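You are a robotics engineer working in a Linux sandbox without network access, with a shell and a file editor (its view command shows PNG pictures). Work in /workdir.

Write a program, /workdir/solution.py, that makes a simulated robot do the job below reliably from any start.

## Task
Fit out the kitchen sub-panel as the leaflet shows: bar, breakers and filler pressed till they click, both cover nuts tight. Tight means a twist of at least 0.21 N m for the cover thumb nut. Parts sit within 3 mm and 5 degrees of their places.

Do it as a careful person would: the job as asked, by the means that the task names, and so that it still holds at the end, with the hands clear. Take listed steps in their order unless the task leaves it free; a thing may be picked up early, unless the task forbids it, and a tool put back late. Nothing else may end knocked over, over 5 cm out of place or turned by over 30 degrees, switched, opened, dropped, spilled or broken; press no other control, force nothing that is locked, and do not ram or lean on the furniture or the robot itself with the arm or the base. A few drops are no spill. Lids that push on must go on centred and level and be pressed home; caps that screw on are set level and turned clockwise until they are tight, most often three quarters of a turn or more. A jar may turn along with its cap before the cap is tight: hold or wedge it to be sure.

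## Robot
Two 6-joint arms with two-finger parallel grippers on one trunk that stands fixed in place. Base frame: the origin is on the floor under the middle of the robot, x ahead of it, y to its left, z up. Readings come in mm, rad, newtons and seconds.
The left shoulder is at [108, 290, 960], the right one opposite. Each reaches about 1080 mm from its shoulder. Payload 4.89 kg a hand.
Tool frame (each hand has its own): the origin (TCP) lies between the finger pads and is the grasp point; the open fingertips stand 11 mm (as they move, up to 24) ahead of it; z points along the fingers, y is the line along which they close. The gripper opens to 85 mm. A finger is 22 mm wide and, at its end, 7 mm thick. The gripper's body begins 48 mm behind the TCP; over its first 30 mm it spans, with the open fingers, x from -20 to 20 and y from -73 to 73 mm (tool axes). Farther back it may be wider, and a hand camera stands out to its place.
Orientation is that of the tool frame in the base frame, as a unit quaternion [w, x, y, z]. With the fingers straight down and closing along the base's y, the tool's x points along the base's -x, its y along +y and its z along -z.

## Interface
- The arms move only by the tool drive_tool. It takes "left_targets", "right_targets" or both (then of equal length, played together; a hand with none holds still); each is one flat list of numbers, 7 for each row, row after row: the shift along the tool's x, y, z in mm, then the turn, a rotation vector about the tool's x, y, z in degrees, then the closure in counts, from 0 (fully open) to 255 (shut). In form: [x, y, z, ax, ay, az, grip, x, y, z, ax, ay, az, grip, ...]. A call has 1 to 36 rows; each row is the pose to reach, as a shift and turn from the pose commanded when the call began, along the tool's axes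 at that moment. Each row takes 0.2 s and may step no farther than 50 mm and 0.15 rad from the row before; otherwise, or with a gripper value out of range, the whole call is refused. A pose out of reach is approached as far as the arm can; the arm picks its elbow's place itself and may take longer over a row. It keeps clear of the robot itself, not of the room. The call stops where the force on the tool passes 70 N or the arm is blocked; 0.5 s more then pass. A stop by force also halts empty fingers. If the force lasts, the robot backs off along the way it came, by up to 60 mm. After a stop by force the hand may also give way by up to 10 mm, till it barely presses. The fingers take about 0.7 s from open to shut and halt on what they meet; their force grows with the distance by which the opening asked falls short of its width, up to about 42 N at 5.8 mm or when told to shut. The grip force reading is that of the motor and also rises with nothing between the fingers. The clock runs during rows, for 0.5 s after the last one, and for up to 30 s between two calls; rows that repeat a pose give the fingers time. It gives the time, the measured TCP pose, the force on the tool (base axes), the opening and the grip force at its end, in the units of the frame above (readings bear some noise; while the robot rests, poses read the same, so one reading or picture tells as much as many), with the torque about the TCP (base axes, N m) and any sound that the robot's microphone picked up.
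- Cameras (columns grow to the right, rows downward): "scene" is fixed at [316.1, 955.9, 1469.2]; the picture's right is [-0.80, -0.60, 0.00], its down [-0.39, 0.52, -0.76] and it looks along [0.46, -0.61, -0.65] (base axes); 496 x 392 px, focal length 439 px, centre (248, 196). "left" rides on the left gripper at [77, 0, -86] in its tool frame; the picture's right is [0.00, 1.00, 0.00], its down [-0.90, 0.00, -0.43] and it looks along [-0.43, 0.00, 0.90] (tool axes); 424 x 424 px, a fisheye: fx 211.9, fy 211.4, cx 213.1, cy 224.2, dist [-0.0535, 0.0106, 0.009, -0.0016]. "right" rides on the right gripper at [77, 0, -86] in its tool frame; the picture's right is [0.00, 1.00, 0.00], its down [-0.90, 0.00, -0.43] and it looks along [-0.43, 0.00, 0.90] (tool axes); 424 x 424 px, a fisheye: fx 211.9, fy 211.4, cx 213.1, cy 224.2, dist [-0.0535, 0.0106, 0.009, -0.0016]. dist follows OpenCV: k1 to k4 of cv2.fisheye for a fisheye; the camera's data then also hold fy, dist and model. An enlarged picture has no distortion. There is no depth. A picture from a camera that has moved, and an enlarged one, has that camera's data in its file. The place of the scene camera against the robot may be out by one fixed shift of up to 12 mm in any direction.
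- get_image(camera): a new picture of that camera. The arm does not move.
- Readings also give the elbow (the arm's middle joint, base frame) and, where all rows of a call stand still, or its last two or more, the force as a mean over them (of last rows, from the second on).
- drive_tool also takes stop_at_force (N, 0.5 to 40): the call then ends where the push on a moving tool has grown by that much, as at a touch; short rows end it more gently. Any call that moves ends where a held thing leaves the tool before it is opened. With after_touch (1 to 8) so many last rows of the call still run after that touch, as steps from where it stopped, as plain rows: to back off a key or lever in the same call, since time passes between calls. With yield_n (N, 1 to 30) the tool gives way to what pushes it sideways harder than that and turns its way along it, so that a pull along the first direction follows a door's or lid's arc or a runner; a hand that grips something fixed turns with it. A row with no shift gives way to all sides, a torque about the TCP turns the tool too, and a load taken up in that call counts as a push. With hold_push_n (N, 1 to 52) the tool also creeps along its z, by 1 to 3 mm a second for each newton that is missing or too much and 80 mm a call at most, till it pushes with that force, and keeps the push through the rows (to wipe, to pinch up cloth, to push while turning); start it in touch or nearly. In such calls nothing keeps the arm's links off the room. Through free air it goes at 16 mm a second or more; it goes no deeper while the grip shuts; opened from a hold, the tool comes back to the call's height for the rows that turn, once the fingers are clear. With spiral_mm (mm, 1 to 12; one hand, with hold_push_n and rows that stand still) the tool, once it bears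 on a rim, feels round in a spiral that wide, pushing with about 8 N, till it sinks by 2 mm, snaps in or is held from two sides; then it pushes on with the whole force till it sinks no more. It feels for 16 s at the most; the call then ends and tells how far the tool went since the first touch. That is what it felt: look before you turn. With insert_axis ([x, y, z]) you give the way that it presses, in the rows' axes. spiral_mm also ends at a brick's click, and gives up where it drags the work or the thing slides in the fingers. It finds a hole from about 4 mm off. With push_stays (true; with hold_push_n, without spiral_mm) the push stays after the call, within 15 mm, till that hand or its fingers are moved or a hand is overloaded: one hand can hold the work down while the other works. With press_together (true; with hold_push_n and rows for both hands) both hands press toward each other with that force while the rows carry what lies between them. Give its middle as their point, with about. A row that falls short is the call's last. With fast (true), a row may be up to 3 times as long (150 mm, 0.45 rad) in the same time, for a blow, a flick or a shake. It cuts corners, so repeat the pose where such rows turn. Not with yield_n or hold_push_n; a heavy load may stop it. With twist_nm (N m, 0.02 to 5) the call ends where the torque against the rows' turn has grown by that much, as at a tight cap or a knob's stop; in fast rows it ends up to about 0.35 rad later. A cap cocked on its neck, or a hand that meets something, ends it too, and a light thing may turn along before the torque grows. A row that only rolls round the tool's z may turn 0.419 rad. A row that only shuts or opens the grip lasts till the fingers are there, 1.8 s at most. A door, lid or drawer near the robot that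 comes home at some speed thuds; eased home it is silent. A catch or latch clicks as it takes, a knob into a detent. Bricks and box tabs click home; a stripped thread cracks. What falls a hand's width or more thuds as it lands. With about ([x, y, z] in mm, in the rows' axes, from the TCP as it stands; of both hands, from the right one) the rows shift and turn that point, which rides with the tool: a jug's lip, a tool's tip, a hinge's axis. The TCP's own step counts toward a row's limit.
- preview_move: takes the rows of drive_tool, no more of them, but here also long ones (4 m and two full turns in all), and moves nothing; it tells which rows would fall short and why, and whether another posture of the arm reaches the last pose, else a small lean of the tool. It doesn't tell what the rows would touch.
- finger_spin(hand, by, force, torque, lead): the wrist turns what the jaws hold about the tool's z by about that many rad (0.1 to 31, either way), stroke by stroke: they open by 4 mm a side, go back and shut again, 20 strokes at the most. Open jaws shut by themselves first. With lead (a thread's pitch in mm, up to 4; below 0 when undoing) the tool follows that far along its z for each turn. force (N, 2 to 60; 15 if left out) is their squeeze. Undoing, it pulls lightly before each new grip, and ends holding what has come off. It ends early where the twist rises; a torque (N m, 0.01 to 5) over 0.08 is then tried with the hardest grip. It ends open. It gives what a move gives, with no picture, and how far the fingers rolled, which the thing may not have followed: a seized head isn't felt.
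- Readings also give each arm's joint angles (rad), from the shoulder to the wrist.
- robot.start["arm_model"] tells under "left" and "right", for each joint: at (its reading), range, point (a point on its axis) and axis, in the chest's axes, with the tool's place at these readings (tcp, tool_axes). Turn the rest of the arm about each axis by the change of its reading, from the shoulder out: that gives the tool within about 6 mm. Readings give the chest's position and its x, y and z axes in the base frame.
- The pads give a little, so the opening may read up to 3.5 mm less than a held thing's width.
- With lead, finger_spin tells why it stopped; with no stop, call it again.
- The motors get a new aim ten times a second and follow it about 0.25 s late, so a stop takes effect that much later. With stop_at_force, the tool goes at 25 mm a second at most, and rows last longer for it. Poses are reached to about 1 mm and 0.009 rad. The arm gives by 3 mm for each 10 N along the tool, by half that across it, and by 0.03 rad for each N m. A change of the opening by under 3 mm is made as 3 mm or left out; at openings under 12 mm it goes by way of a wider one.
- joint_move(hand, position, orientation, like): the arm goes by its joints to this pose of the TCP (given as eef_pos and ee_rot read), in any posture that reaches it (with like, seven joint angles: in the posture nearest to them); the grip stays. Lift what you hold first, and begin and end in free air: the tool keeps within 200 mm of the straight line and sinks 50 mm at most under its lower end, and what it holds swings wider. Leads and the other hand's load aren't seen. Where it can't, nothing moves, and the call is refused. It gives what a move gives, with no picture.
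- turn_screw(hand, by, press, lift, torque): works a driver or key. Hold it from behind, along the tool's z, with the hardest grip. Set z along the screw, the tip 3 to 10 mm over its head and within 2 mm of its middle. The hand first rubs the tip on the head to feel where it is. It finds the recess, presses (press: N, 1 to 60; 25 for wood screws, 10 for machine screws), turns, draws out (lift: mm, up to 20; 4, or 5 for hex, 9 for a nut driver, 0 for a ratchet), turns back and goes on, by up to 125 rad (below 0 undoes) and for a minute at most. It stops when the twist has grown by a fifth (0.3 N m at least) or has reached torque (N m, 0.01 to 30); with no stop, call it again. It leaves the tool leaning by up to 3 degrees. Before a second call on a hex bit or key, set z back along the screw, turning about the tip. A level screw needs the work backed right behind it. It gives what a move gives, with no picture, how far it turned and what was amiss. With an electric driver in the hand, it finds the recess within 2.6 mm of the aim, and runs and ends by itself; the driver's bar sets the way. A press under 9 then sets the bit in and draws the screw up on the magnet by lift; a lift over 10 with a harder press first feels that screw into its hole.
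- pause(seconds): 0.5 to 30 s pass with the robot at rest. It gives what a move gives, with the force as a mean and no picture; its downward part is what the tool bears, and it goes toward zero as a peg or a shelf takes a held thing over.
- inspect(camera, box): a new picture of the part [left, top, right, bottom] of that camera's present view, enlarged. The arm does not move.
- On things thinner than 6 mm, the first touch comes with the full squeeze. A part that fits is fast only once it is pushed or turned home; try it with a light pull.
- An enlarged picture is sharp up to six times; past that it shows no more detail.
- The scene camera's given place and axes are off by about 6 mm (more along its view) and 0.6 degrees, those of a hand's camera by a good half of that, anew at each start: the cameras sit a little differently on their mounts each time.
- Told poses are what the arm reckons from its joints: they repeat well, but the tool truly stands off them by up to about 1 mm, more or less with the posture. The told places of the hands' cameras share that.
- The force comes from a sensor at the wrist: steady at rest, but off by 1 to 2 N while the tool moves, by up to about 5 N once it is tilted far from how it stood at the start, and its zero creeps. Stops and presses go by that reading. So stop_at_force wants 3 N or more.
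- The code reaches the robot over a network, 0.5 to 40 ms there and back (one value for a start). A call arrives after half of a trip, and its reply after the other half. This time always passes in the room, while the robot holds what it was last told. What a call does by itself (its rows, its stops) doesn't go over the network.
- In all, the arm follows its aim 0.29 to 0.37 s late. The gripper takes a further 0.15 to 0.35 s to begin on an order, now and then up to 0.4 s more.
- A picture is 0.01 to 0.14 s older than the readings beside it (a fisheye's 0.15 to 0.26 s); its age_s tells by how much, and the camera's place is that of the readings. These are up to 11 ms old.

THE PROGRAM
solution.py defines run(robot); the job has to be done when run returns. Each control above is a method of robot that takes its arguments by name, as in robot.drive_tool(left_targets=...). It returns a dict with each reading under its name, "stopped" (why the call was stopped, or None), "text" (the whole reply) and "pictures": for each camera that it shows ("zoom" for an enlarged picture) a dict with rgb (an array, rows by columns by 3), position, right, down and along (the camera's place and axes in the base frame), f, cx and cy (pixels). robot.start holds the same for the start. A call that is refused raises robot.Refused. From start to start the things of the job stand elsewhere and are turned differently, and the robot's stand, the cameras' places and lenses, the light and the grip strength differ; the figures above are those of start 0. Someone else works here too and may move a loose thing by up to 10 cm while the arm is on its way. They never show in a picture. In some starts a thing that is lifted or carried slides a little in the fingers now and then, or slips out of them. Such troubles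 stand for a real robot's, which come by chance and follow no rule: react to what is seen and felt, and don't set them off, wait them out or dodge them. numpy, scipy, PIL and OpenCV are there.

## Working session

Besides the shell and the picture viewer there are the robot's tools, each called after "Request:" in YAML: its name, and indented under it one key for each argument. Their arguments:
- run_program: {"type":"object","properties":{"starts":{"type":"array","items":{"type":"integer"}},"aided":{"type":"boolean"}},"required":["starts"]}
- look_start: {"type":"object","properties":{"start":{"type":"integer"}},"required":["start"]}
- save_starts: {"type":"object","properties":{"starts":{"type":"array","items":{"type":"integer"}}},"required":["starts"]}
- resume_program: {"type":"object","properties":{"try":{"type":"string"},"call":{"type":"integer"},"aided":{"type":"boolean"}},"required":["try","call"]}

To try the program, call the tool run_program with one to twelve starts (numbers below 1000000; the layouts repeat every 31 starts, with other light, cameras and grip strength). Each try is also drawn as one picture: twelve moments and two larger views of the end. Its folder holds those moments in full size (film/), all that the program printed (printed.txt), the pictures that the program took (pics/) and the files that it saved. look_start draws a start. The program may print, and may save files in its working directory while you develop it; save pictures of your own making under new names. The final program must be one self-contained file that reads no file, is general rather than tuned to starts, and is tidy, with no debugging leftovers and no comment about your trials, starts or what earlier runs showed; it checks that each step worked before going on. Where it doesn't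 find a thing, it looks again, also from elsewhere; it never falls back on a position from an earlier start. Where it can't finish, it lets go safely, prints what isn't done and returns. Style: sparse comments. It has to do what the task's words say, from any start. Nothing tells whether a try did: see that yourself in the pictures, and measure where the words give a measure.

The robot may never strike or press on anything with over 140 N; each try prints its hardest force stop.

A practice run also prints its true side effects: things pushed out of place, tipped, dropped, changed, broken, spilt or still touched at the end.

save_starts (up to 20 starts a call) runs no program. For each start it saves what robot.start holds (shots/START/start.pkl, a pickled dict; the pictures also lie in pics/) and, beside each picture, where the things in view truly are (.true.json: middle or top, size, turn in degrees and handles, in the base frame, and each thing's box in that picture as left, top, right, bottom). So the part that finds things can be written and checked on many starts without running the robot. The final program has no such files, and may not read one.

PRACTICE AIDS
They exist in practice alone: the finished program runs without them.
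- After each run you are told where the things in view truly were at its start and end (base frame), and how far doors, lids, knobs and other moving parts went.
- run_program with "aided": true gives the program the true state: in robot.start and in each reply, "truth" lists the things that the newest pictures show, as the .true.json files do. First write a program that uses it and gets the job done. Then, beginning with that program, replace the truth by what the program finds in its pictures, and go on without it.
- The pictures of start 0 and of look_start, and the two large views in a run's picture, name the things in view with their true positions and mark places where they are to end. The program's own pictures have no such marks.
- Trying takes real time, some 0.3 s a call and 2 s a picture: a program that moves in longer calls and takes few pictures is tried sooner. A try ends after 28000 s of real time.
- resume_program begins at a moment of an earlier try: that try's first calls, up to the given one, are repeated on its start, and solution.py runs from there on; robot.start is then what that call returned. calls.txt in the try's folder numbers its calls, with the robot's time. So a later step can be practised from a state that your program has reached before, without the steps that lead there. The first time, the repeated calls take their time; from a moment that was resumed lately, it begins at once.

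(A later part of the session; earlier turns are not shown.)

```bash
cd /workdir; cat src/j_bench.py src/k_handle.py
```

```text
from i_plan import *  #DEV
# ---------------------------------------------------------------- keeping track of the bench

PARTS = ["bar", *(name for name, _ in LEAFLET), "cover", "filler", "nut", "nut"]
PARK = shift(480, -480, 1100) @ DOWN
FLAT = (20, 20, 0.01, 0.01, 0.01, 10)


class Bench:
    """Where things are, as the left hand's camera has seen them.

    lost things have yet to be looked for; phantoms were seen, but could never be gripped.
    """

    def __init__(self, robot):
        self.link = Link(robot)
        self.left, self.right = Hand(self.link, "left"), Hand(self.link, "right")
        self.board = self.box = self.held = self.seen = None
        self.loose, self.fitted, self.lost, self.phantoms = [], [], [], []

    @property
    def missing(self):
        there = [thing.kind.name for thing in [*self.loose, *self.fitted, self.held] if thing]
        return list((collections.Counter(PARTS) - collections.Counter(there)).elements())

    def standing(self, *without):
        things = [thing for thing in [self.box, *self.loose, *self.fitted] if thing not in without]
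        return FIXTURES[2:].at(self.board) + Boxes.join(thing.solid for thing in things)

    def known(self, *without):
        return FIXTURES[:2].at(self.board) + self.standing(*without)

    def around(self, hand):
        """What a hand has to keep clear of."""
        other = (self.right if hand is self.left else self.left).body() or Boxes()
        if self.box is None:
            return [Boxes.spans([(550, 1300, -900, 900, 0, 900)]), other]
        return [self.known(), CLUTTER.at(self.board), other]

    def go(self, hand, T):
        hand.travel(T, *self.around(hand))

    # -- looking

    def look(self, point, span, distance, count, without=()):
        """Pictures of a point from directions as far apart as can be, with as little as can be in the way."""
        hand, options = self.left, []
        obstacles, screen = Boxes.join(self.around(hand)), self.standing(*without)
        near = point + np.array([(0, 0, 12), (15, 0, 12), (-15, 0, 12), (0, 15, 12), (0, -15, 12)])
        for tilt, azimuth in [(0, 0), *itertools.product((14, 26, 38, 50), range(0, 360, 30))]:
            back = direction(azimuth, tilt)
            T = hand.viewpoint(point, back, distance, obstacles, 0)
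            if T is not None:
                options.append((back, T, 0.8 * max(0, tilt - 26) + 25 * screen.hide(point + back * distance, near).mean()))

        def worth(choice):
            apart = min((angle_between(a[0], b[0]) for a, b in itertools.combinations(choice, 2)), default=0)
            return min(apart, 55) - sum(option[2] for option in choice)

        views = []
        choice = max(itertools.combinations(options, min(count, len(options))), key=worth)
        for _, T, _ in sorted(choice, key=lambda option: gap(option[1], hand.T)[0]):
            self.go(hand, T)
            views.append(hand.snap(point, span))
        return views

    def find_box(self):
        """Finds the box, and corrects the camera's mount and colours on it."""
        hand, rough = self.left, None
        for x, y in itertools.product((740, 620), (330, 130, 530, -50)):
            self.go(hand, shift(x, y, 1100) @ turn(EY, -20) @ DOWN)
            wide = hand.snap(np.array([x + 110, y, 770.0]), 600)
            rough = spot_box(wide)
            if rough is not None:
                break
        else:
            raise Trouble("the box was not found")
        self.board, self.box, apparent = rough, Thing(KINDS["box"], rough), {}
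        for y, azimuth, tilt, distance, yaw in ((0, 180, 25, 400, 0), (70, 110, 30, 260, -80), (-70, 150, 25, 250, -90),
                                                (-70, -140, 30, 260, 70), (70, -120, 20, 240, 90), (0, 180, 10, 250, 0)):
            point = apply(rough, (30, y, 35))
            T = hand.viewpoint(point, direction(azimuth, tilt), distance, Boxes.join(self.around(hand)), yaw)
            if T is not None:
                self.go(hand, T)
                view = hand.snap(point, 380 if distance > 300 else 220)
                apparent[view] = spot_box(view, rough)
        views = [view for view, T in apparent.items() if T is not None]
        if len(views) < 4:
            raise Trouble("the box was not seen from enough sides")
        T, share = refine(self.box.kind, rough, views, reaches=(1.5, 2, 2, 1.5, 1, 1, 0.8), slack=LEVEL, apparent=apparent)
        note('box', T[:3, 3], heading(T), share, len(views))  #DEV
        if share < 0.5:
            raise Trouble("the box does not look as it should")
        self.board = self.box.T = T
        hand.grey[:] = measure_grey(wide, T)

    def find_cover(self):
        for x, y in ((-46, 293), (-46, 450), (-150, 0), (-46, -293)):
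            views = self.look(apply(self.board, (x, y, 15)), 460, 420, 2)
            for rough in filter(lambda T: T is not None, (spot_cover(view, self.board[2, 3] + 15) for view in views)):
                T, grade = rate(KINDS["cover"], rough, views, self.box.solid, (6, 5, 4, 3, 2, 1.5, 1, 1))
                note('cover', apply(inv(self.board), T[:3, 3]), heading(T), grade)  #DEV
                if grade > 0.5:
                    return self.loose.append(Thing(KINDS["cover"], T))

    def gather(self, views, points, tumbled):
        """Adds the missing parts that the views show among the points."""
        self.recheck(views, [])
        wanted = [name for name in self.missing if name != "cover"]
        for thing in recognise(wanted, views, points, self.known(), tumbled):
            self.loose.append(thing)
            self.tidy(thing, views)
            note('found', thing.kind.name, apply(inv(self.board), thing.middle), thing.tilt)  #DEV

    def survey(self, spots, area, heights, tumbled=(False,)):
        views = [view for x, y in spots for view in self.look(apply(self.board, (x, y, 20)), 270, 320, 3)]
        points = np.array(list(itertools.product(np.arange(*area[:2], 6), np.arange(*area[2:], 6), heights)))
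        points = apply(self.board, points)
        for phantom in self.phantoms:
            points = points[norm(points - phantom.middle, axis=1) > 35]
        for option in tumbled:
            self.gather(views, points, option)

    def search(self, name, last=None):
        """Looks for a missing part: round its last place, where the parts are laid out, then all over the table."""
        if name == "cover":
            return self.find_cover()
        low, high = (4, 12, 20, 28, 52), (-3, 6, 15, 27, 39, 52, 66, 84)
        beside = [(-165, 110), (-165, -40), (-165, -190), (-165, -330), (-20, -290), (110, -290)]
        rounds = [(beside, (-270, 230, -430, 200), low, (False,)),
                  ([(x, y) for x in (-190, -50, 90) for y in range(-400, 461, 170)], (-290, 260, -520, 560), high, (False, True))]
        if last is not None:
            x, y, _ = apply(inv(self.board), last)
            area = (x - 170, x + 170, y - 170, y + 170)
            rounds[:0] = [([(x, y)], area, high, (False, True)),
                          ([(max(x + dx, -200), y + dy) for dx in (-70, 70) for dy in (-80, 80)], area, high, (False, True))]
        count = self.missing.count(name)
        for plan in rounds:
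            self.survey(*plan)
            if self.missing.count(name) < count:
                return
        self.phantoms.clear()

    def find(self, name):
        """The loose things of a name, once all that went astray has been looked for."""
        for thing in [thing for thing in self.loose if thing.misses > 3]:
            self.loose.remove(thing)
            self.phantoms.append(thing)
        while self.lost:
            thing = self.lost.pop()
            if thing.kind.name in self.missing:
                self.search(thing.kind.name, thing.middle)
        if all(thing.kind.name != name for thing in self.loose):
            self.search(name)
        return [thing for thing in self.loose if thing.kind.name == name]

    def tidy(self, thing, views):
        """Sets a thing that stands on the board exactly level, and a nut's x axis level in any case."""
        T, kind = thing.T, thing.kind
        if thing.tilt < (7 if kind.name == "nut" else 2.5) and abs(T[2, 3] - self.board[2, 3]) < 2:
            level = shift(*(thing.middle - kind.middle * EZ)[:2], self.board[2, 3]) @ turn(EZ, heading(T))
            thing.T = refine(kind, level, views, self.standing(thing).grown(-1), (1.4, 1, 1), FLAT)[0]
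        elif kind.name == "nut":
            thing.T = frame(T[:3, 3], T[:3, 2], cross(EZ + 0.01 * EX, T[:3, 2]))

    def recheck(self, views, things):
        """Fits the things anew, and drops those, and any others in plain view, that are not where they were."""
        for thing in list(self.loose):
            kind, screen = thing.kind, self.known(thing).grown(-1)
            shown = [v for v in views if len(v.visible(kind.edges, kind.solid, thing.T, screen)) > 0.25 * len(kind.edges.p)]
            if thing not in things and len(shown) < 2:
                continue
            T, grade = rate(kind, thing.T, views, screen)
            if grade < 0.72 or gap(T, thing.T)[0] > 1.5 or thing in things:
                T, grade = best_twin(kind, T, views, screen)
            if grade < (0.85 if thing in things else GOOD) and kind.name != "cover":
                part = kind.marks[0][0]
                again = hunt(kind, part, apply(thing.T, part.c[0]), views, self.known(thing))
                T, grade = again if again[1] > grade + 0.03 else (T, grade)
            note('  recheck', kind.name, grade, *gap(T if T is not None else thing.T, thing.T), '*' * (thing in things))  #DEV
            if grade < (0.55 if thing in things or gap(T, thing.T)[0] > 3 else 0.4):
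                self.loose.remove(thing)
                self.lost.append(thing)
            elif thing in things or gap(T, thing.T)[0] > 2:
                thing.T = T
                self.tidy(thing, views)

    def review(self, thing):
        """Takes a close look at a loose thing. False if it has gone."""
        span = max(150, 2.4 * thing.kind.radius)
        self.recheck(self.look(thing.middle, span, max(230, 0.8 * span), 2 + (span > 155), [thing]), [thing])
        return thing in self.loose


from j_bench import *  #DEV
# ---------------------------------------------------------------- handling parts

SLIDING, SWIVELLING = (6, 0.1, 6, 0.01, 0.01, 0.01), (6, 0.1, 6, 0.01, 8, 0.01)


class Handler(Bench):
    """Takes things up, turns them and sets them down.

    held is the thing that the carrier has, at in_hand in its tool frame; seen is where the left camera last saw it there.
    """

    def hold(self, hand, thing, T):
        """Notes that a hand carries a thing, which is at T."""
        self.held, self.carrier, self.in_hand = thing, hand, inv(hand.T) @ T
        for each in (self.left, self.right):
            each.load = thing.kind.solid.at(self.in_hand) if each is hand else Boxes()

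    @property
    def carried(self):
        return self.carrier.T @ self.in_hand

    def check_hold(self):
        if self.carrier.width < 5:
            raise Trouble(f"the {self.held.kind.name} slipped out")

    def release(self, opening=None):
        """Notes that the held thing now stays where it is, and opens the fingers if an opening is given."""
        thing, hand = self.held, self.carrier
        thing.T = self.carried
        hand.load, self.held, self.seen = Boxes(), None, None
        if opening:
            hand.grip(opening)
        return thing

    def take(self, access):
        hand, thing, grasp = self.left, access.thing, access.grasp
        hover = pose(access.away) @ access.T
        first = not hand.tries(access.T)
        hand.tried.append(access.T)
        thing.misses += 1
        self.go(hand, hover)
        view = hand.snap(thing.middle, np.clip(2.4 * thing.kind.radius, 120, 240))
        T, share = refine(thing.kind, thing.T, [view], self.known(thing).grown(-1), slack=(3, 3, 0.3, 0.3, 0.3, 3))
        note('  hover', share, *gap(T, thing.T))  #DEV
        if first and (share < 0.45 or norm(apply(T, thing.kind.middle) - thing.middle) > 2.5):
            raise Trouble(f"the {thing.kind.name} has moved")
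        self.close_in(hand, hover, access.T, grasp, access.opening)
        hand.tried, thing.misses = [], 0
        self.loose.remove(thing)
        self.hold(hand, thing, self.centred(hand, thing.T, grasp))
        self.grasp, self.seen = grasp, None
        if not grasp.rough:
            self.memorise()
        hand.glide(hover, 12)

    def close_in(self, hand, hover, T, grasp, opening):
        """Goes from the hover to a pose and grips. Backs out if that fails."""
        hand.grip(opening)
        touched = hand.feel(T, 6)
        if not touched:
            hand.grip(0)
        note('shut', hand.width, grasp.width)  #DEV
        if touched or not -4 - 9 * grasp.rough < hand.width - grasp.width < 2 + 4 * grasp.rough:
            hand.grip(opening)
            hand.glide(hover, 15)
            raise Trouble("the fingers met something on their way" if touched else "the fingers did not close on the part")

    @staticmethod
    def centred(hand, T, grasp):
        """Where a thing at T comes to be once the pads have closed on it."""
        off = inv(T @ grasp.G) @ hand.T
        return hand.T @ inv(grasp.G @ shift(off[0, 3], 0, off[2, 3]) @ pose(R=rotation(rotvec(off) * EY)))

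    # -- watching what the left hand holds

    def glance(self):
        """Takes a picture of the held thing. Returns a function that fits its place in the hand to that."""
        kind = self.held.kind
        view = self.left.snap(apply(self.carried, kind.middle), np.clip(2.2 * kind.radius, 70, 170))

        def fit(start, slack, **options):
            T, share = refine(kind, view.tool @ start, [view], slack=slack, axes=view.tool[:3, :3], **options)
            return inv(view.tool) @ T, share

        return fit

    def memorise(self):
        seen, share = self.glance()(self.in_hand, SLIDING, reaches=(2, 1.4, 1, 1))
        note('  sight', self.held.kind.name, share, (seen - self.in_hand)[:3, 3])  #DEV
        good = share > 0.5 and within(seen, self.in_hand, 3, 1)
        self.seen = seen if good else self.in_hand
        self.in_hand = shift(x=0.6 * (self.seen - self.in_hand)[0, 3]) @ self.in_hand

    def watch(self):
        """Makes sure of the load, and allows for a slide between the pads where the picture clearly shows one."""
        self.check_hold()
        if self.seen is None:
            return
        fit = self.glance()
        now, share = fit(self.seen, SLIDING, reaches=())
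        note('  watch', share)  #DEV
        for slack, angles in ((SLIDING, (0,)), (SWIVELLING, (0, -8, 8, -16, 16, -26, 26))):
            if share < 0.8:
                fits = [fit(shift(x, 0, z) @ turn(EY, angle) @ self.seen, slack)
                        for x, z, angle in itertools.product((0, -4, 4), (0, 4, 8, -4), angles)]
                other, merit = max(((T, s - 0.004 * sum(gap(T, self.seen))) for T, s in fits), key=lambda pair: pair[1])
                if merit > max(share + 0.12, 0.5):
                    now, share = other, merit
        if not within(now, self.seen, 0.5, 0.5):  #DEV
            note('SLIDE', self.held.kind.name, share, (now - self.seen)[:3, 3], gap(now, self.seen)[1], 'down', -self.left.T[2, :3])  #DEV
        self.hold(self.left, self.held, self.left.T @ now @ inv(self.seen) @ self.in_hand)
        self.seen = now

    # -- setting down

    def leave(self, access):
        hand, T = self.carrier, access.T
        self.go(hand, pose(access.away) @ T)
        self.watch()
        corrected = access.thing.T @ inv(self.in_hand)
        if hand.room(corrected, self.known(), jaws(int(hand.width)) + hand.palm, 0) > 0:
            T = corrected
        hover = pose(access.away) @ T
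        if not within(hover, hand.aimed, 2, 2):
            hand.glide(hover)
        if not hand.feel(shift(z=1) @ T, 4):
            hand.feel(shift(z=-4) @ T, 3)
        self.check_hold()
        thing = self.release(access.opening)
        thing.T = access.thing.T
        self.loose.append(thing)
        hand.glide(hover, 12)

    def put_down(self):
        """Sets the held thing on the board, upright if that can be."""
        hand, kind = self.carrier, self.held.kind
        grasp, opening = Grasp(inv(self.in_hand), hand.width), int(min(hand.width + 14, 85))
        planner, outfit = Planner(hand, kind, self.board, self.standing(), 1), jaws(opening) + hand.palm
        for rest in kind.rests + LEANS:
            for _, place in planner.places(rest):
                access = Access(place, grasp, opening, 90 * EZ)
                if all(hand.room(shift(z=z) @ access.T, planner.obstacles, outfit) > 0.5 for z in (0, 30, 60, 90)):
                    return self.leave(access)
        raise Trouble(f"there is no place for the {kind.name}")

    # -- getting hold of a part

    def planner(self, thing, margin, *more):
        return Planner(self.left, thing.kind, self.board, Boxes.join([self.standing(thing), *more]), margin)

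    def plan(self, things):
        """The next move toward fitting one of the things: where to take it, and where to leave it, if anywhere."""
        if STATE.pop('drag', 0): STATE['drag'] = STATE.pop('again', 0); return None  #DEV
        planners = functools.lru_cache(maxsize=None)(self.planner)
        levels = [*itertools.product(range(3), (3, 0.5)), *itertools.product(range(3), (-0.5,))]
        for (depth, margin), thing in itertools.product(levels, things):
            planner = planners(thing, margin)
            move = planner.transfer(thing, depth) if depth else (planner.direct(thing), None)
            if move and move[0]:
                return move
        for margin, thing in itertools.product((0.5, -0.5), things):
            move = planners(thing, margin).transfer(thing, 0, LEANS + thing.kind.rests)
            if move:
                return move
        return next(filter(None, map(self.clearing, things)), None)

    def clearing(self, thing):
        """A move that takes a neighbour out of a thing's way."""
        if not Planner(self.left, thing.kind, self.board, self.standing(*self.loose), 0.5).manages(thing):
            return None
        others = [(other.solid.clearance(thing.solid, 60), n) for n, other in enumerate(self.loose)
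                  if other is not thing and other.kind.name != "cover"]
        for other in (self.loose[n] for distance, n in sorted(others) if distance < 60):
            planner = self.planner(other, 0.5)
            planner.spots = self.planner(other, 0.5, Boxes.spans([(-90, 90, -90, 90, -30, 0)]).at(pose(thing.middle))).spots
            move = planner.transfer(other, 0)
            if move:
                return move
        return None

    def drag(self, thing):
        """Draws a thing that cannot be gripped into more room, with the shut fingertips on its top."""
        hand, planner = self.left, self.planner(thing, 0.5)
        touch, move = planner.dragging(thing)
        note('DRAG', thing.kind.name, move[:3, 3], slope(touch))  #DEV
        hand.grip(0)
        self.go(hand, hand.raised(touch, touch[2, 3] + 90))
        hand.glide(shift(z=15) @ touch, 15)
        if hand.feel(shift(z=-8) @ touch, 7, 20):
            shares = np.r_[np.zeros(5), np.linspace(0, 1, 20), 1, 1]
            hand.play([blend(hand.aimed, move @ hand.aimed, share) for share in shares], hold_push_n=8)
            thing.T = move @ thing.T
        hand.glide(shift(z=20) @ hand.aimed, 15)
        self.rise(hand)

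    def rise(self, hand):
        height = (self.board[2, 3] if self.box else 800) + 170
        if hand.T[2, 3] < height:
            hand.glide(hand.raised(hand.aimed, height), 15)

    def threaded(self, thing, studs=STUDS):
        """Whether a thing is a nut on one of the studs."""
        *place, height = (inv(self.box.T) @ thing.T)[:3, 3]
        return thing.kind.name == "nut" and thing.tilt < 10 and 55 < height < 71 and \
            any(norm(np.subtract(place, stud)) < 3 for stud in studs)

    def fetch(self, name):
        """Gets a part into the left hand, held as it is to be fitted."""
        for _ in range(10):
            if self.left.width < 80:
                self.left.grip(85)
            things = [thing for thing in self.find(name) if not self.threaded(thing)]
            if not things:
                raise Trouble(f"the {name} was not found")
            move = self.plan(things)
            thing = move[0].thing if move else things[0]
            if not self.review(thing) or self.lost:
                continue
            things = [thing] if thing in things else [other for other in things if other in self.loose]
            move = self.plan(things)
            if not move:
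                self.drag(things[0])
                continue
            take, leave = move
            note('MOVE', take.thing.kind.name, apply(inv(self.board), take.thing.middle), 'tilt', take.thing.tilt, 'w', take.grasp.width, take.opening, 'slope', slope(take.T), 'rough' * take.grasp.rough, *([] if leave is None else [apply(inv(self.board), leave.thing.middle), leave.thing.tilt]))  #DEV
            self.take(take)
            if leave:
                self.leave(leave)
                continue
            if take.grasp not in thing.kind.holds:
                self.hand_over()
                self.take_back()
            return
        raise Trouble(f"the {name} could not be set upright")

    # -- turning the bar over between the hands

    def meeting(self, taker, roll, grasps):
        """A pose of the bar between the hands, rolled from screws up, and the grasp for the hand that takes it there."""
        giver, obstacles = self.carrier, self.known() + CLUTTER.at(self.board)
        for height, pitch, (x, y), swing, end, grasp in itertools.product(
                (140, 180, 240), (30, 15, 45), ((-120, -220), (-130, -130)), (0, -20, 20), (0, 180), grasps):
            point = apply(self.board, (x, y, height))
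            back = self.right.arm.base - point
            T = (pose(point) @ turn(EZ, np.degrees(np.arctan2(-back[0], back[1])) + swing) @ turn(EX, pitch)
                 @ turn(EZ, end) @ turn(EY, -roll) @ shift(z=-10))
            pairs = ((giver.body(T @ inv(self.in_hand) @ shift(z=-a), giver.palm + jaws(36), 20),
                      taker.body(T @ grasp.G @ shift(z=-b), taker.palm + jaws(32), 20)) for a, b in ((0, 0), (0, 60), (60, 0)))
            if all(a and b and a.clearance(b) > 5 and (a + b + self.held.kind.solid.at(T)).clearance(obstacles) > 12
                   for a, b in pairs):
                return T, grasp
        raise Trouble("the hands cannot meet")

    def find_roll(self):
        """Corrects how a roughly gripped bar lies in the left hand."""
        fit = self.glance()
        T, share = max((fit(self.in_hand @ shift(z=10) @ turn(EY, roll) @ shift(z=-10), (4, 2, 3, 10, 8, 0.5))
                        for roll in range(-45, 61, 15)), key=lambda pair: pair[1])
        note('  roll', share, (inv(self.in_hand) @ T)[:3, 3], np.degrees(rotvec(inv(self.in_hand) @ T)))  #DEV
        if share > 0.5:
            self.hold(self.left, self.held, self.left.T @ T)

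    def hand_over(self):
        """Passes the bar to the right hand, which takes it by one end."""
        if self.grasp.rough:
            self.find_roll()
        grasps = [Grasp(shift(z=10) @ turn(EZ, end) @ frame((0, 43 + fingertip(12), 0), -EY, EZ) @ turn(EZ, flip), 12)
                  for end, flip in itertools.product((0, 180), repeat=2)]
        T, grasp = self.meeting(self.right, np.degrees(np.arctan2(-self.in_hand[2, 0], -self.in_hand[2, 2])), grasps)
        self.go(self.left, T @ inv(self.in_hand))
        self.watch()
        if self.grasp.rough:
            self.find_roll()
        self.pass_to(self.right, grasp, 34)
        self.left.grip(85)

    def take_back(self):
        """Has the right hand turn the bar screws up, and takes it over with the left."""
        right, thing = self.right, self.held
        for _ in range(3):
            S, grasp = self.meeting(self.left, 0, thing.kind.holds[:2])
            self.go(right, S @ inv(self.in_hand))
            views = self.look(apply(self.carried, thing.kind.middle), 170, 200, 3)
            self.check_hold()
            T, grade = best_twin(thing.kind, self.carried, views, right.body(outfit=right.palm + jaws(12)))
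            if grade < 0.75:
                T, grade = max((T, grade), hunt(thing.kind, thing.kind.solid, apply(S, thing.kind.middle), views,
                                                right.body(outfit=right.palm + jaws(12)), True), key=lambda fit: fit[1])
            note('  in right', grade, (inv(self.carried) @ T)[:3, 3], np.degrees(rotvec(inv(self.carried) @ T)))  #DEV
            if grade > 0.5:
                self.hold(right, thing, T)
                if within(T, S, 15, 12):
                    self.pass_to(self.left, grasp, 28)
                    self.grasp = grasp
                    self.memorise()
                    return self.go(right, PARK)
        raise Trouble("the bar was not seen in the right hand")

    def pass_to(self, hand, grasp, opening):
        T, giver = self.carried, self.carrier
        hover = T @ grasp.G @ shift(z=-60)
        self.go(hand, hover)
        self.check_hold()
        self.close_in(hand, hover, T @ grasp.G, grasp, opening)
        self.hold(hand, self.release(36), self.centred(hand, T, grasp))
        giver.glide(giver.aimed @ shift(z=-60), 15)
```

```bash
cd /workdir; cat src/l_job.py; cat tmp/hooks.py tmp/off.py tmp/build.py tmp/tr.sh tmp/ed.py
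```

```text
from k_handle import *  #DEV
# ---------------------------------------------------------------- the job

TIGHT = 0.26


class Step:
    """A part and its seat in the box's frame.

    From clear above the seat it comes down by feel; a touch higher than sunk above it is one on a rim.
    It may sit at any of the yaws.
    """

    def __init__(self, title, name, seat, clear, sunk, yaws=(0,)):
        self.title, self.name, self.seat, self.clear, self.sunk, self.yaws = title, name, seat, clear, sunk, yaws


STEPS = [Step("neutral bar", "bar", shift(58, 0, 23), 11, 2.9, (0, 180)),
         *(Step(f"{name} breaker in slot {int(slot) + 1}", name, shift(-32.7, slot_y(slot), 12.5), 66, 4) for name, slot in LEAFLET),
         Step("cover", "cover", shift(z=58), 28, 2.5),
         Step("filler plate", "filler", shift(-32.7, slot_y(FILLER_SLOT), 52), 33, 4, (0, 180)),
         *(Step(f"{side} thumb nut", "nut", shift(x, y, 61.5), 19, 10, range(0, 360, 30))
           for side, (x, y) in zip(("left", "right"), STUDS))]


class Fitter(Handler):
    def begin(self):
        self.go(self.right, PARK)
        self.find_box()
        self.find_cover()
        self.search("bar")

    def locate_box(self, views):
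        """Corrects the place of the box and of all that is in it. False if too little of it was found."""
        screen = Boxes.join(thing.solid for thing in self.fitted) + self.left.load.at(self.left.T)
        T, share = refine(self.box.kind, self.box.T, views, screen.grown(1), slack=(2, 2, 0.01, 0.01, 0.01, 0.3))
        note('  box', (T - self.box.T)[:3, 3], heading(T) - heading(self.box.T), share)  #DEV
        if share > 0.55:
            move = T @ inv(self.box.T)
            for thing in [self.box, *self.fitted]:
                thing.T = move @ thing.T
        return share > 0.55

    def target(self, step):
        """The held part's pose in its seat; it leans a little where that lies at the end of the arm's reach."""
        hand, seat = self.left, self.box.T @ step.seat
        if step.name == "filler":
            cover = next(thing for thing in self.fitted if thing.kind.name == "cover")
            seat = seat @ shift(x=(inv(seat) @ cover.T @ step.seat)[0, 3])
        for lean in np.radians(np.arange(0, 4.1, 0.5)):
            leaning = nudge(seat, np.r_[0, 0, 0, cross(EZ, hand.inward(seat)) * lean], seat[:3, 3])
            options = [(abs(q[5]), yaw) for yaw in step.yaws
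                       for q in [hand.arm.solve(shift(z=step.clear) @ leaning @ turn(EZ, yaw) @ inv(self.in_hand))]
                       if q is not None]
            if options:
                return leaning @ turn(EZ, min(options)[1])
        raise Trouble("the seat is out of reach")

    def bring(self, step):
        """Carries the part over its seat and takes a look at both."""
        hand = self.left
        goal = self.target(step) @ inv(self.in_hand)
        STATE['bringing'] = 1  #DEV
        self.go(hand, hand.raised(goal, goal[2, 3] + 100 - step.seat[2, 3]))
        STATE['bringing'] = 0  #DEV
        self.watch()
        if step.name not in ("cover", "filler"):
            point = (self.box.T @ step.seat)[:3, 3] if step.name == "nut" else apply(self.box.T, (30, step.seat[1, 3], 25))
            self.locate_box([hand.snap(point, 90 if step.name == "nut" else 220)])

    def landings(self, step):
        """Lets the part down, each time where its seat most likely is. Yields whenever it has gone in."""
        hand, kind = self.left, self.held.kind
        across = np.arange(-2.4, 2.5, 0.3)
        offsets = np.array(list(itertools.product(across, across, np.arange(-0.9, 1, 0.3))))
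        spread = (0.7, 0.7, kind.radius * np.radians(0.2))
        belief = np.exp(-0.5 * ((offsets / spread) ** 2).sum(1))
        for attempt in range(16):
            seat, (x, y, swing) = self.target(step), offsets[belief.argmax()]
            goal = seat @ shift(x, y) @ turn(EZ, np.degrees(swing / kind.radius)) @ inv(self.in_hand)
            outfit = jaws(int(hand.width)) + hand.palm
            if slope(goal) > 15 or hand.room(goal, self.known(), outfit, 0) < -0.5:
                raise Trouble(f"the {kind.name} is askew in the hand")
            above = shift(z=step.clear) @ goal
            if attempt:
                hand.follow([pose(2 * (hand.inward(above) + cross(EZ, hand.inward(above)))) @ above @ turn(EZ, 1.5)])
            hand.glide(above, 15)
            hand.feel(shift(z=-3) @ goal, 5, step.clear + 3, 1 + (step.clear > 40))
            self.check_hold()
            landed = inv(seat) @ self.carried
            note('landed', landed[:3, 3], np.degrees(rotvec(landed)), 'for', offsets[belief.argmax()])  #DEV
            if landed[2, 3] < step.sunk:
                yield
            missed = (*landed[:2, 3], np.radians(heading(landed)) * kind.radius)
            belief *= 1 - 0.85 * np.exp(-0.5 * ((offsets - missed) ** 2).sum(1) / 0.5 ** 2)
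            hand.glide(above, 8)
            self.watch()
        raise Trouble(f"the {kind.name} did not go into its seat")

    def press(self, clicks):
        """Pushes the held part down, harder and harder, till a click has been heard."""
        hand = self.left
        for force in (25, 40):
            if self.link.clicks == clicks:
                hand.feel(shift(z=-30) @ hand.aimed, force, 30)
        if self.link.clicks == clicks:
            hand.play([hand.aimed] * 15, hold_push_n=52)
        return self.link.clicks > clicks

    def insert(self, step):
        """Fetches a part and puts it in its place. Returns it, with the fingers still on it, and whether it clicked."""
        if step.name == "cover":
            self.locate_box([view for stud in STUDS for view in self.look(apply(self.box.T, (*stud, 50)), 170, 210, 2)])
        self.fetch(step.name)
        self.bring(step)
        clicks = self.link.clicks
        for _ in self.landings(step):
            if step.name in ("cover", "nut") or self.press(clicks):
                break
        self.loose.append(self.release())
        return self.loose[-1], self.link.clicks > clicks

    def tighten(self, step):
        """Runs the nut between the fingers down its stud. True once it holds against the whole twist."""
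        hand = self.left
        for lead in (2.5, 0.5, 0, 0, 0, 0):
            text = hand.spin(by=25, force=25, torque=TIGHT + 0.04, lead=1.0)
            self.in_hand = inv(self.grasp.G)
            hand.glide(shift(z=lead) @ self.target(step) @ self.grasp.G)
            if "rose to the torque" in text and self.holds_twist():
                return True
        return False

    def holds_twist(self):
        """Turns the nut on in small steps. True once the wrist has felt the whole twist over three of them."""
        hand, twists = self.left, [0, 0]
        zero = np.array(hand.reading("ft_torque"))
        hand.grip(0)
        while np.mean(twists[-3:]) < TIGHT and len(twists) < 20 and hand.width > 20:
            hand.play([hand.aimed @ turn(EZ, 2.5)] * 4)
            twists.append((zero - hand.reading("ft_torque")) @ hand.T[:3, 2])
        note('twist', ' '.join('%.2f' % t for t in twists[2:]), hand.width)  #DEV
        hand.grip(42)
        return np.mean(twists[-3:]) >= TIGHT

    def reach_nut(self, step, nut):
        """Puts the open fingers round a nut that is on its stud."""
        hand, self.grasp = self.left, nut.kind.holds[0]
        self.in_hand = inv(self.grasp.G)
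        goal = shift(z=max((nut.T - self.box.T @ step.seat)[2, 3], 0)) @ self.target(step) @ self.grasp.G
        hand.grip(42)
        self.go(hand, hand.raised(goal, goal[2, 3] + 40))
        hand.glide(shift(z=20) @ goal, 15)
        hand.feel(goal, 6)

    def settled(self, step, thing, clicked):
        """Looks whether a part that was let go is in its seat. After a click, only a clear picture tells otherwise."""
        seat = self.box.T @ step.seat
        span = np.clip(2.4 * thing.kind.radius, 110, 440)
        views = self.look(thing.middle, span, max(200, 0.8 * span), 2 + (span > 200), [thing])
        home = seat @ turn(EZ, heading(inv(seat) @ thing.T))
        T, grade = max((rate(thing.kind, start, views, self.known(thing).grown(-1)) for start in (thing.T, home)),
                       key=lambda fit: fit[1])
        note('seated', thing.kind.name, grade, (inv(seat) @ T)[:3, 3], np.degrees(rotvec(inv(seat) @ T)))  #DEV
        thing.T = home if clicked and 0.2 < grade < 0.65 else T
        if grade < (0.2 if clicked else 0.35):
            self.loose.remove(thing)
            self.lost.append(thing)
        return thing in self.loose and norm((thing.T - seat)[:3, 3]) < 2.8 and thing.tilt < 4

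    def install(self, step):
        hand = self.left
        started = [thing for thing in self.find(step.name) if self.threaded(thing, [step.seat[:2, 3]])]
        if started:
            thing, clicked = started[0], False
            self.reach_nut(step, thing)
        else:
            thing, clicked = self.insert(step)
        firm = step.name != "nut" or self.tighten(step)
        hand.grip(self.grasp.width + 12)
        hand.glide(shift(z=14) @ hand.aimed, 8)
        self.rise(hand)
        hand.grip(85)
        if not (self.settled(step, thing, clicked) and firm):
            raise Trouble(f"the {step.title} is not home")
        self.loose.remove(thing)
        self.fitted.append(thing)

    def recover(self):
        """Empties the hands and brings them into free air."""
        if self.held:
            self.carrier.play([self.carrier.aimed] * 5)
            if self.carrier.width < 5:
                self.lost.append(self.release(30))
        for hand in (self.left, self.right):
            self.rise(hand)
        if self.held and self.carrier is self.right:
            self.take_back()
        if self.held:
            self.put_down()
        if not within(self.right.T, PARK, 20, 10):
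            self.go(self.right, PARK)

    def stand_clear(self):
        """Ends with empty hands, away from the work."""
        with contextlib.suppress(Trouble):
            self.recover()
        with contextlib.suppress(Trouble):
            if self.held:
                self.carrier.feel(shift(z=-250) @ self.carrier.aimed, 4)
                self.release(85)
                self.rise(self.carrier)

    def insist(self, action, *arguments):
        for attempt in range(8):
            try:
                if attempt:
                    self.recover()
                return action(*arguments)
            except (Trouble, ValueError, IndexError) as trouble:
                import traceback; isinstance(trouble, Trouble) or note('BUG', traceback.format_exc())  #DEV
                note('TROUBLE', str(trouble))  #DEV
                print(f"{self.link.reply['time']:.0f} s: {trouble}")
        raise Trouble("giving up")


def run(robot):
    fitter, steps = Fitter(robot), list(STEPS)
    try:
        fitter.insist(fitter.begin)
        while steps:
            note('STEP', steps[0].title); STATE['step'] = steps[0].title  #DEV
            fitter.insist(fitter.install, steps[0])
            steps.pop(0)
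    except Trouble:
        print("Not done:", ", ".join(step.title for step in steps))
    fitter.stand_clear()
import numpy as np, pickle, cv2, os
LOG=[]; VIEWS=[]; STATE={'tag':'', 'file':None,'echo':False}
def note(*a):
    s=' '.join(np.array2string(x,precision=2,suppress_small=True) if isinstance(x,np.ndarray) else ('%.2f'%x if isinstance(x,float) else str(x)) for x in a)
    if STATE['echo']: print(s)
    else:
        with open('trace.txt','a') as f: f.write(s+'\n')
N=[0]
def trace(control,args,r):
    N[0]+=1
    h='right' if 'right_targets' in args or args.get('hand')=='right' else 'left'
    rows=len(args.get(h+'_targets',[]))//7
    opts={k:v for k,v in args.items() if not k.endswith('targets')}
    extra=[l for l in r['text'].split('\n') if not l.startswith(('left_','right_','chest','time','left joints','right joints','stops so far','hardest'))]
    note('   #%d %s %s%d t%.0f'%(N[0],control[:5],h[0],rows,r['time']),opts or '',r[h+'_eef_pos'],'F',r[h+'_force'],*(['T',r[h+'_ft_torque'],r[h+'_joint angles'][6]] if 'twist_nm' in args or control[0]=='f' else []),'w',r[h+'_grip_width'],r[h+'_gripper_force'],'STOP '+str(r['stopped']).replace('the force on the tool changed by as much as was asked; the commanded pose now lies on the row\'s line, as far along as the tool','force') if r['stopped'] else '',[e for e in extra if not e.startswith('stopped in row')] or '')
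def keep(reply,hand):
    N[0]+=1
    z=dict(reply['pictures']['zoom']); z['png']=cv2.imencode('.png',np.asarray(z.pop('rgb'),np.uint8))[1]
    z.update(T=hand.T,camera=hand.camera,w=hand.width,truth=reply.get('truth'),tag=STATE['tag'],n=N[0],mount=hand.mount.copy(),grey=hand.grey.copy())
    with open('views.pkl','ab') as f: pickle.dump(z,f)
def load(path):
    out=[]
    with open(path,'rb') as f:
        while True:
            try: z=pickle.load(f)
            except EOFError: return out
            z['rgb']=cv2.imdecode(z.pop('png'),1); out.append(z)
import json,zlib
ALL=json.load(open('/workdir/tmp/meddle.json')); CFG=ALL.get(os.getcwd().split('start')[-1],ALL.get('all',{}))
STATE.update(CFG.get('state',{}))
RNG=np.random.default_rng(zlib.crc32(os.getcwd().encode()))
DROPS={}
def meddle(hand,rows,options):
    """simulated slip: opens the fingers part way through a carry"""
    if not CFG.get('p') or options or not len(hand.load) or len(rows)<12 or hand.closure<255: return rows
    step=STATE.get('step','')
    if DROPS.get(step) or not any(k in step for k in CFG['steps']): return rows
    if CFG.get('bring') and not STATE.get('bringing'): return rows
    if RNG.random()>CFG['p']: return rows
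    DROPS[step]=1
    k=int(len(rows)*RNG.uniform(*CFG['at'])); k=min(k,len(rows)-4)
    c=max(0,int((85.2-hand.width-12)*3))
    note('DROP',step,k,len(rows))
    return [tuple(r[:6])+((c,) if i>=k else (r[6],)) for i,r in enumerate(rows[:k+4])]
import sys,re,pickle,numpy as np,cv2
sys.path[:0]=['/workdir/src','/workdir/tmp']
import hooks; hooks.STATE['echo']=True
from l_job import *
from mont import mont
class Run:
    def __init__(s,name):
        s.dir='/workdir/runs/'+name; s.raw={v['n']:v for v in hooks.load(s.dir+'/views.pkl')}
        s.lines=open(s.dir+'/trace.txt').read().split('\n')
        m=[l for l in s.lines if l.startswith('box [')][0]; f=[float(x) for x in re.findall(r'-?\d+\.?\d*',m)]
        s.box=pose(f[:3])@turn(EZ,f[3]); last=s.raw[max(s.raw)]; s.mount=last['mount']; s.grey=last.get('grey')
        if s.grey is None:
            s.grey=np.full(3,45.); s.grey=measure_grey(s.view(min(s.raw)),s.box)
        s.start=int(name.split('start')[1])
    def view(s,n):
        z=s.raw[n]; tool=camera_pose(z)@inv(z['camera'])
        return View(z,tool,s.mount,s.grey,jaws(round(min(z['w'],85))).at(tool).grown(1.5))
    def before(s,pattern,count=1,k=0):
        last=0; hits=[]
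        for l in s.lines:
            m=re.match(r'   #(\d+)',l)
            if m: last=int(m[1])
            elif re.search(pattern,l): hits.append(last)
        ns=[n for n in sorted(s.raw) if n<=hits[k]+1]
        return ns[-count:]
    def hand(s,name='left'):
        class R: start=pickle.load(open(f'/workdir/shots/{s.start%31}/start.pkl','rb'))
        return Hand(Link(R),name)
def draw(view,things,screen=Boxes()):
    im=(255*(np.clip(view.image,0,255)/255.)**.75).astype(np.uint8)[:,:,::-1].copy()
    for (kind,T),c in zip(things,[(0,255,0),(0,0,255),(255,255,0),(255,0,255)]*9):
        i=view.visible(kind.edges,kind.solid,T,screen); e=kind.edges
        for a,b in zip(view.project(apply(T,e.p[i]-e.t[i]*.6))[0],view.project(apply(T,e.p[i]+e.t[i]*.6))[0]):
            cv2.line(im,tuple((a*16).astype(int)),tuple((b*16).astype(int)),c,1,cv2.LINE_AA,4)
    return im
def plan(view,B,z,x0,x1,y0,y1,s=2):
    y,x=np.meshgrid(np.arange(y1,y0,-1/s),np.arange(x1,x0,-1/s))
    uv=view.project(apply(B,np.stack([x,y,0*x+z],-1).reshape(-1,3)))[0].reshape(x.shape+(2,)).astype(np.float32)
    im=(255*(cv2.remap(view.image,uv,None,cv2.INTER_LINEAR)/255)**.75).astype(np.uint8)[:,:,::-1].copy()
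    for v in range(int(np.ceil(x0/50)*50),x1,50): cv2.line(im,(0,int((x1-v)*s)),(12,int((x1-v)*s)),(0,255,0)); cv2.putText(im,str(v),(14,int((x1-v)*s)+4),0,.4,(0,255,0))
    for v in range(int(np.ceil(y0/50)*50),y1,50): cv2.line(im,(int((y1-v)*s),0),(int((y1-v)*s),12),(0,255,0)); cv2.putText(im,str(v),(int((y1-v)*s)-12,24),0,.4,(0,255,0))
    return im
"""build.py [dev]: concatenates src into solution.py"""
import sys,glob,re
dev='dev' in sys.argv
out=[]
for f in sorted(glob.glob('/workdir/src/*.py')):
    for l in open(f):
        if '#DEV' in l and (not dev or re.match(r'from [a-z]_\w+ import \*',l)): continue
        out.append(l)
open('/workdir/solution.py','w').write(''.join(out).rstrip()+'\n')
print(len(out),'lines')
#!/bin/bash
# tr.sh dir [from-pattern] : events only
f=/workdir/runs/$1/trace.txt
sed -n "/${2:-^STEP}/,\$p" $f | grep -v "^   #\|  recheck [^*]*$\|  hunt\|^shut" | cut -c1-150
def sub(f,a,b,n=1):
    f='/workdir/src/'+f; s=open(f).read(); assert s.count(a)>=1,(f,a); open(f,'w').write(s.replace(a,b) if n==0 else s.replace(a,b,n))
def between(f,a,b,new):
    f='/workdir/src/'+f; s=open(f).read(); i=s.index(a); j=s.index(b,i); open(f,'w').write(s[:i]+new+s[j:])
```

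```bash
cd /workdir; echo '{}' > tmp/meddle.json; ls runs | tr '\n' ' '; echo; grep -H "left the tool" runs/01[3-9]*/trace.txt runs/02[0-4]*/trace.txt 2>/dev/null | cut -c1-140; grep -A14 DRAG runs/024_start44/trace.txt | cut -c1-200 | head -60
```

```text
003_start0 004_start0 005_start0 006_start0 007_start0 008_start0 009_start0 010_start0 011_start0 011_start22 012_start31 012_start32 012_start35 012_start40 012_start48 012_start49 012_start52 012_start53 012_start54 012_start56 012_start60 012_start61 013_start0 014_start0 015_start0 016_start0 017_start1 018_start0 018_start1 019_start0 020_start0 020_start2 020_start22 020_start27 021_start0 021_start17 021_start18 021_start2 021_start21 021_start23 021_start25 021_start27 021_start30 021_start9 022_start0 023_start1 023_start10 023_start12 023_start13 023_start18 023_start23 023_start3 023_start4 023_start5 023_start6 023_start7 023_start8 024_start11 024_start14 024_start15 024_start16 024_start19 024_start20 024_start24 024_start26 024_start28 024_start29 024_start44 
runs/020_start2/trace.txt:   #387 drive l28 t929  [727.4, 347.0, 866.6] F [0.7, 0.8, 0.6] w 0.00 45.60 STOP stopped in row 8 (left hand): th
runs/020_start2/trace.txt:TROUBLE the left hand did not arrive: stopped in row 8 (left hand): the held thing left the tool; the commanded po
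runs/021_start2/trace.txt:   #373 drive l28 t890  [734.2, 21.0, 871.3] F [0.5, 0.1, -0.4] w 0.00 41.40 STOP stopped in row 26 (left hand): t
runs/021_start2/trace.txt:TROUBLE the left hand did not arrive: stopped in row 26 (left hand): the held thing left the tool; the commanded p
runs/021_start21/trace.txt:   #295 drive l10 t707  [744.8, 95.5, 881.6] F [0.2, 0.1, -0.3] w 10.40 2.30 STOP stopped in row 6 (left hand): t
runs/021_start21/trace.txt:TROUBLE the left hand did not arrive: stopped in row 6 (left hand): the held thing left the tool; the commanded p
runs/021_start21/trace.txt:   #473 drive l27 t1141  [735.7, 21.6, 872.2] F [0.2, 0.3, 0.1] w 0.00 41.40 STOP stopped in row 26 (left hand): 
runs/021_start21/trace.txt:TROUBLE the left hand did not arrive: stopped in row 26 (left hand): the held thing left the tool; the commanded 
runs/021_start9/trace.txt:   #306 drive l20 t737  [808.7, 221.3, 919.6] F [-0.3, 0.0, 0.0] w 15.50 1.90 STOP stopped in row 15 (left hand): 
runs/021_start9/trace.txt:TROUBLE the left hand did not arrive: stopped in row 15 (left hand): the held thing left the tool; the commanded p
runs/023_start1/trace.txt:   #120 drive l16 t299  [836.9, 184.4, 912.4] F [0.0, -1.1, 0.4] w 10.40 1.60 STOP stopped in row 6 (left hand): t
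runs/023_start1/trace.txt:TROUBLE the left hand did not arrive: stopped in row 6 (left hand): the held thing left the tool; the commanded po
runs/023_start1/trace.txt:   #141 drive l10 t345  [873.2, 119.7, 867.0] F [-0.3, -0.6, 0.8] w 37.60 2.40 STOP stopped in row 8 (left hand): 
runs/023_start1/trace.txt:TROUBLE the left hand did not arrive: stopped in row 8 (left hand): the held thing left the tool; the commanded po
runs/023_start1/trace.txt:   #381 drive l30 t887  [690.3, 69.7, 931.5] F [-1.3, -0.6, 0.4] w 30.80 2.40 STOP stopped in row 9 (left hand): t
runs/023_start1/trace.txt:TROUBLE the left hand did not arrive: stopped in row 9 (left hand): the held thing left the tool; the commanded po
runs/023_start1/trace.txt:   #505 drive l30 t1174  [733.2, 30.5, 920.4] F [-0.2, 0.5, 0.3] w 0.00 31.80 STOP stopped in row 27 (left hand): 
runs/023_start1/trace.txt:TROUBLE the left hand did not arrive: stopped in row 27 (left hand): the held thing left the tool; the commanded p
runs/023_start10/trace.txt:   #477 drive l24 t1325 {'stop_at_force': 4} [746.7, 33.9, 816.8] F [1.2, 0.7, -0.2] w 0.00 42.60 STOP stopped in
runs/023_start13/trace.txt:   #304 drive l24 t745 {'stop_at_force': 4} [785.1, 39.4, 845.1] F [-1.2, -0.4, 1.0] w 62.50 1.30 STOP stopped in
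runs/023_start3/trace.txt:   #234 drive l11 t544  [666.4, 171.8, 830.1] F [3.4, -0.4, -2.0] w 25.20 1.80 STOP stopped in row 5 (left hand): 
runs/023_start3/trace.txt:TROUBLE the left hand did not arrive: stopped in row 5 (left hand): the held thing left the tool; the commanded po
runs/023_start3/trace.txt:   #358 drive l24 t828  [745.4, 38.5, 961.2] F [4.5, -0.6, -0.5] w 54.80 1.80 STOP stopped in row 17 (left hand): 
runs/023_start3/trace.txt:TROUBLE the left hand did not arrive: stopped in row 17 (left hand): the held thing left the tool; the commanded p
runs/023_start3/trace.txt:   #464 drive l18 t1084  [922.4, 254.8, 885.8] F [0.8, 0.4, 0.7] w 0.00 29.40 STOP stopped in row 8 (left hand): t
runs/023_start3/trace.txt:TROUBLE the left hand did not arrive: stopped in row 8 (left hand): the held thing left the tool; the commanded po
runs/023_start3/trace.txt:   #499 drive l19 t1162  [856.5, 247.2, 883.4] F [0.3, 0.2, 0.6] w 0.00 32.60 STOP stopped in row 9 (left hand): t
runs/023_start3/trace.txt:TROUBLE the left hand did not arrive: stopped in row 9 (left hand): the held thing left the tool; the commanded po
runs/023_start3/trace.txt:   #540 drive l11 t1294  [745.9, 21.8, 870.4] F [0.7, 0.0, -0.1] w 0.00 29.00 STOP stopped in row 10 (left hand): 
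runs/023_start3/trace.txt:TROUBLE the left hand did not arrive: stopped in row 10 (left hand): the held thing left the tool; the commanded p
runs/023_start8/trace.txt:   #68 drive l10 t182  [698.8, 412.1, 832.6] F [-0.2, 0.1, 0.7] w 0.00 29.30 STOP stopped in row 5 (left hand): th
runs/023_start8/trace.txt:TROUBLE the left hand did not arrive: stopped in row 5 (left hand): the held thing left the tool; the commanded po
runs/023_start8/trace.txt:   #448 drive l11 t1087  [911.7, 139.9, 863.8] F [0.3, 1.1, -0.1] w 14.90 2.00 STOP stopped in row 4 (left hand): 
runs/023_start8/trace.txt:TROUBLE the left hand did not arrive: stopped in row 4 (left hand): the held thing left the tool; the commanded po
runs/024_start11/trace.txt:   #69 drive l28 t173  [684.5, 353.3, 887.0] F [-0.7, 0.5, 0.2] w 0.00 42.60 STOP stopped in row 4 (left hand): t
runs/024_start15/trace.txt:   #1272 drive l10 t3188  [689.9, 101.1, 873.2] F [-0.3, 0.5, 1.2] w 22.20 1.50 STOP stopped in row 5 (left hand)
runs/024_start15/trace.txt:   #1892 drive l8 t4388  [816.2, 372.9, 907.3] F [-0.4, -0.4, 1.0] w 25.00 1.70 STOP stopped in row 8 (left hand)
runs/024_start16/trace.txt:   #369 drive l10 t816  [746.8, 81.4, 913.9] F [-0.2, 0.2, -0.2] w 33.10 0.00 STOP stopped in row 10 (left hand):
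runs/024_start16/trace.txt:   #798 drive l10 t1626  [806.4, 7.1, 902.7] F [-0.2, 0.5, -1.3] w 32.80 1.20 STOP stopped in row 10 (left hand):
runs/024_start20/trace.txt:   #173 drive l10 t428  [739.2, 45.0, 881.9] F [0.5, -0.1, -0.2] w 23.90 1.90 STOP stopped in row 6 (left hand): 
runs/024_start20/trace.txt:   #225 drive l10 t543  [844.7, 83.5, 870.2] F [0.7, 0.6, 0.2] w 14.90 1.90 STOP stopped in row 5 (left hand): th
runs/024_start20/trace.txt:   #272 drive l21 t649  [852.0, 67.8, 862.5] F [-0.2, 0.9, -1.1] w 45.00 1.80 STOP stopped in row 21 (left hand):
runs/024_start26/trace.txt:   #149 drive l11 t373  [696.2, 157.7, 912.6] F [-0.1, 0.2, -0.8] w 33.30 0.00 STOP stopped in row 9 (left hand):
runs/024_start29/trace.txt:   #271 drive l10 t631  [692.0, 112.1, 873.4] F [-0.4, -0.3, 0.1] w 26.00 1.60 STOP stopped in row 5 (left hand):
runs/024_start44/trace.txt:   #353 drive l20 t905  [826.4, 112.7, 910.0] F [0.2, 0.1, 0.3] w 7.50 2.20 STOP stopped in row 6 (left hand): th
runs/024_start44/trace.txt:   #461 drive l4 t1125  [911.7, 357.5, 869.0] F [0.3, -0.1, 0.2] w 0.00 34.60 STOP stopped in row 3 (left hand): 
DRAG bar [ 6.   10.39  0.  ] 0.00
   #62 drive l1 t171  [785.6, 376.6, 891.3] F [0.5, 0.1, -0.5] w 0.00 34.80  
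   #63 drive l16 t175  [755.3, 321.4, 880.8] F [-0.1, 0.5, 0.3] w 0.00 34.70  
   #64 drive l9 t178  [755.2, 321.3, 805.5] F [0.0, 0.2, 0.0] w 0.00 34.60  
   #65 drive l22 t182 {'stop_at_force': 7} [755.2, 321.2, 790.4] F [-0.4, 0.0, 0.8] w 0.00 33.20 STOP stopped in row 18 (left hand): force got 
   #66 drive l27 t188 {'hold_push_n': 8} [761.0, 331.5, 790.4] F [-2.3, -1.5, 8.1] w 0.00 32.90  
   #67 drive l5 t189  [761.4, 332.0, 806.5] F [-0.8, 0.0, -0.7] w 0.00 34.30  
   #68 drive l3 t191  [761.2, 332.0, 810.5] F [0.1, 0.8, -0.8] w 0.00 34.50  
   #69 drive l11 t194  [760.6, 332.2, 924.9] F [-0.5, 0.0, -0.3] w 0.00 34.70  
   #70 drive l1 t195  [760.6, 332.1, 924.9] F [-0.5, 0.0, -0.5] w 85.20 0.10  
   #71 drive l16 t202  [791.4, 387.0, 890.9] F [-0.9, -0.2, 0.0] w 85.20 0.10  
   #73 drive l10 t204  [791.0, 277.4, 891.9] F [-0.3, 0.4, -0.1] w 85.20 0.00  
   #75 drive l17 t208  [818.5, 392.8, 878.9] F [-0.4, -0.6, 0.2] w 85.20 0.10  
  recheck bar 0.90 0.45 0.11 *
MOVE bar [-134.08  -27.15    5.68] tilt 90.17 w 20.00 28 slope 0.18 
--
DRAG bar [-12.5   21.65   0.  ] 0.00
   #92 drive l1 t263  [818.7, 392.8, 878.7] F [-0.8, -0.7, 0.2] w 0.00 30.20  
   #93 drive l28 t269  [766.7, 386.9, 880.5] F [0.0, -0.4, -0.2] w 0.00 30.90  
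   #94 drive l8 t272  [766.8, 386.8, 805.9] F [-0.3, 0.0, 0.6] w 0.00 31.10  
   #95 drive l22 t276 {'stop_at_force': 7} [766.0, 386.7, 790.2] F [-0.7, 0.2, 0.8] w 0.00 32.90 STOP stopped in row 18 (left hand): force got 
   #96 drive l27 t282 {'hold_push_n': 8} [755.2, 406.6, 790.2] F [1.8, -3.1, 7.0] w 0.00 32.30  
   #97 drive l5 t284  [753.7, 408.4, 806.0] F [-0.4, -0.5, -0.2] w 0.00 31.00  
   #98 drive l3 t285  [755.5, 407.3, 810.0] F [-0.4, -0.5, -0.4] w 0.00 30.80  
   #99 drive l11 t288  [755.3, 406.8, 925.0] F [-0.9, -0.8, -0.9] w 0.00 30.40  
   #100 drive l1 t290  [755.0, 406.8, 924.7] F [-1.1, -0.5, -0.4] w 84.80 0.00  
   #101 drive l16 t295  [784.3, 354.0, 891.3] F [-0.9, 0.8, -0.2] w 84.80 0.00  
   #103 drive l10 t297  [784.3, 464.3, 891.5] F [-0.6, -0.9, -0.6] w 84.80 0.10  
   #105 drive l18 t302  [811.8, 469.1, 879.1] F [-0.7, 0.0, -0.3] w 84.80 0.00  
  recheck bar 0.95 1.21 0.43 *
  recheck filler 0.90 0.76 0.35 
```

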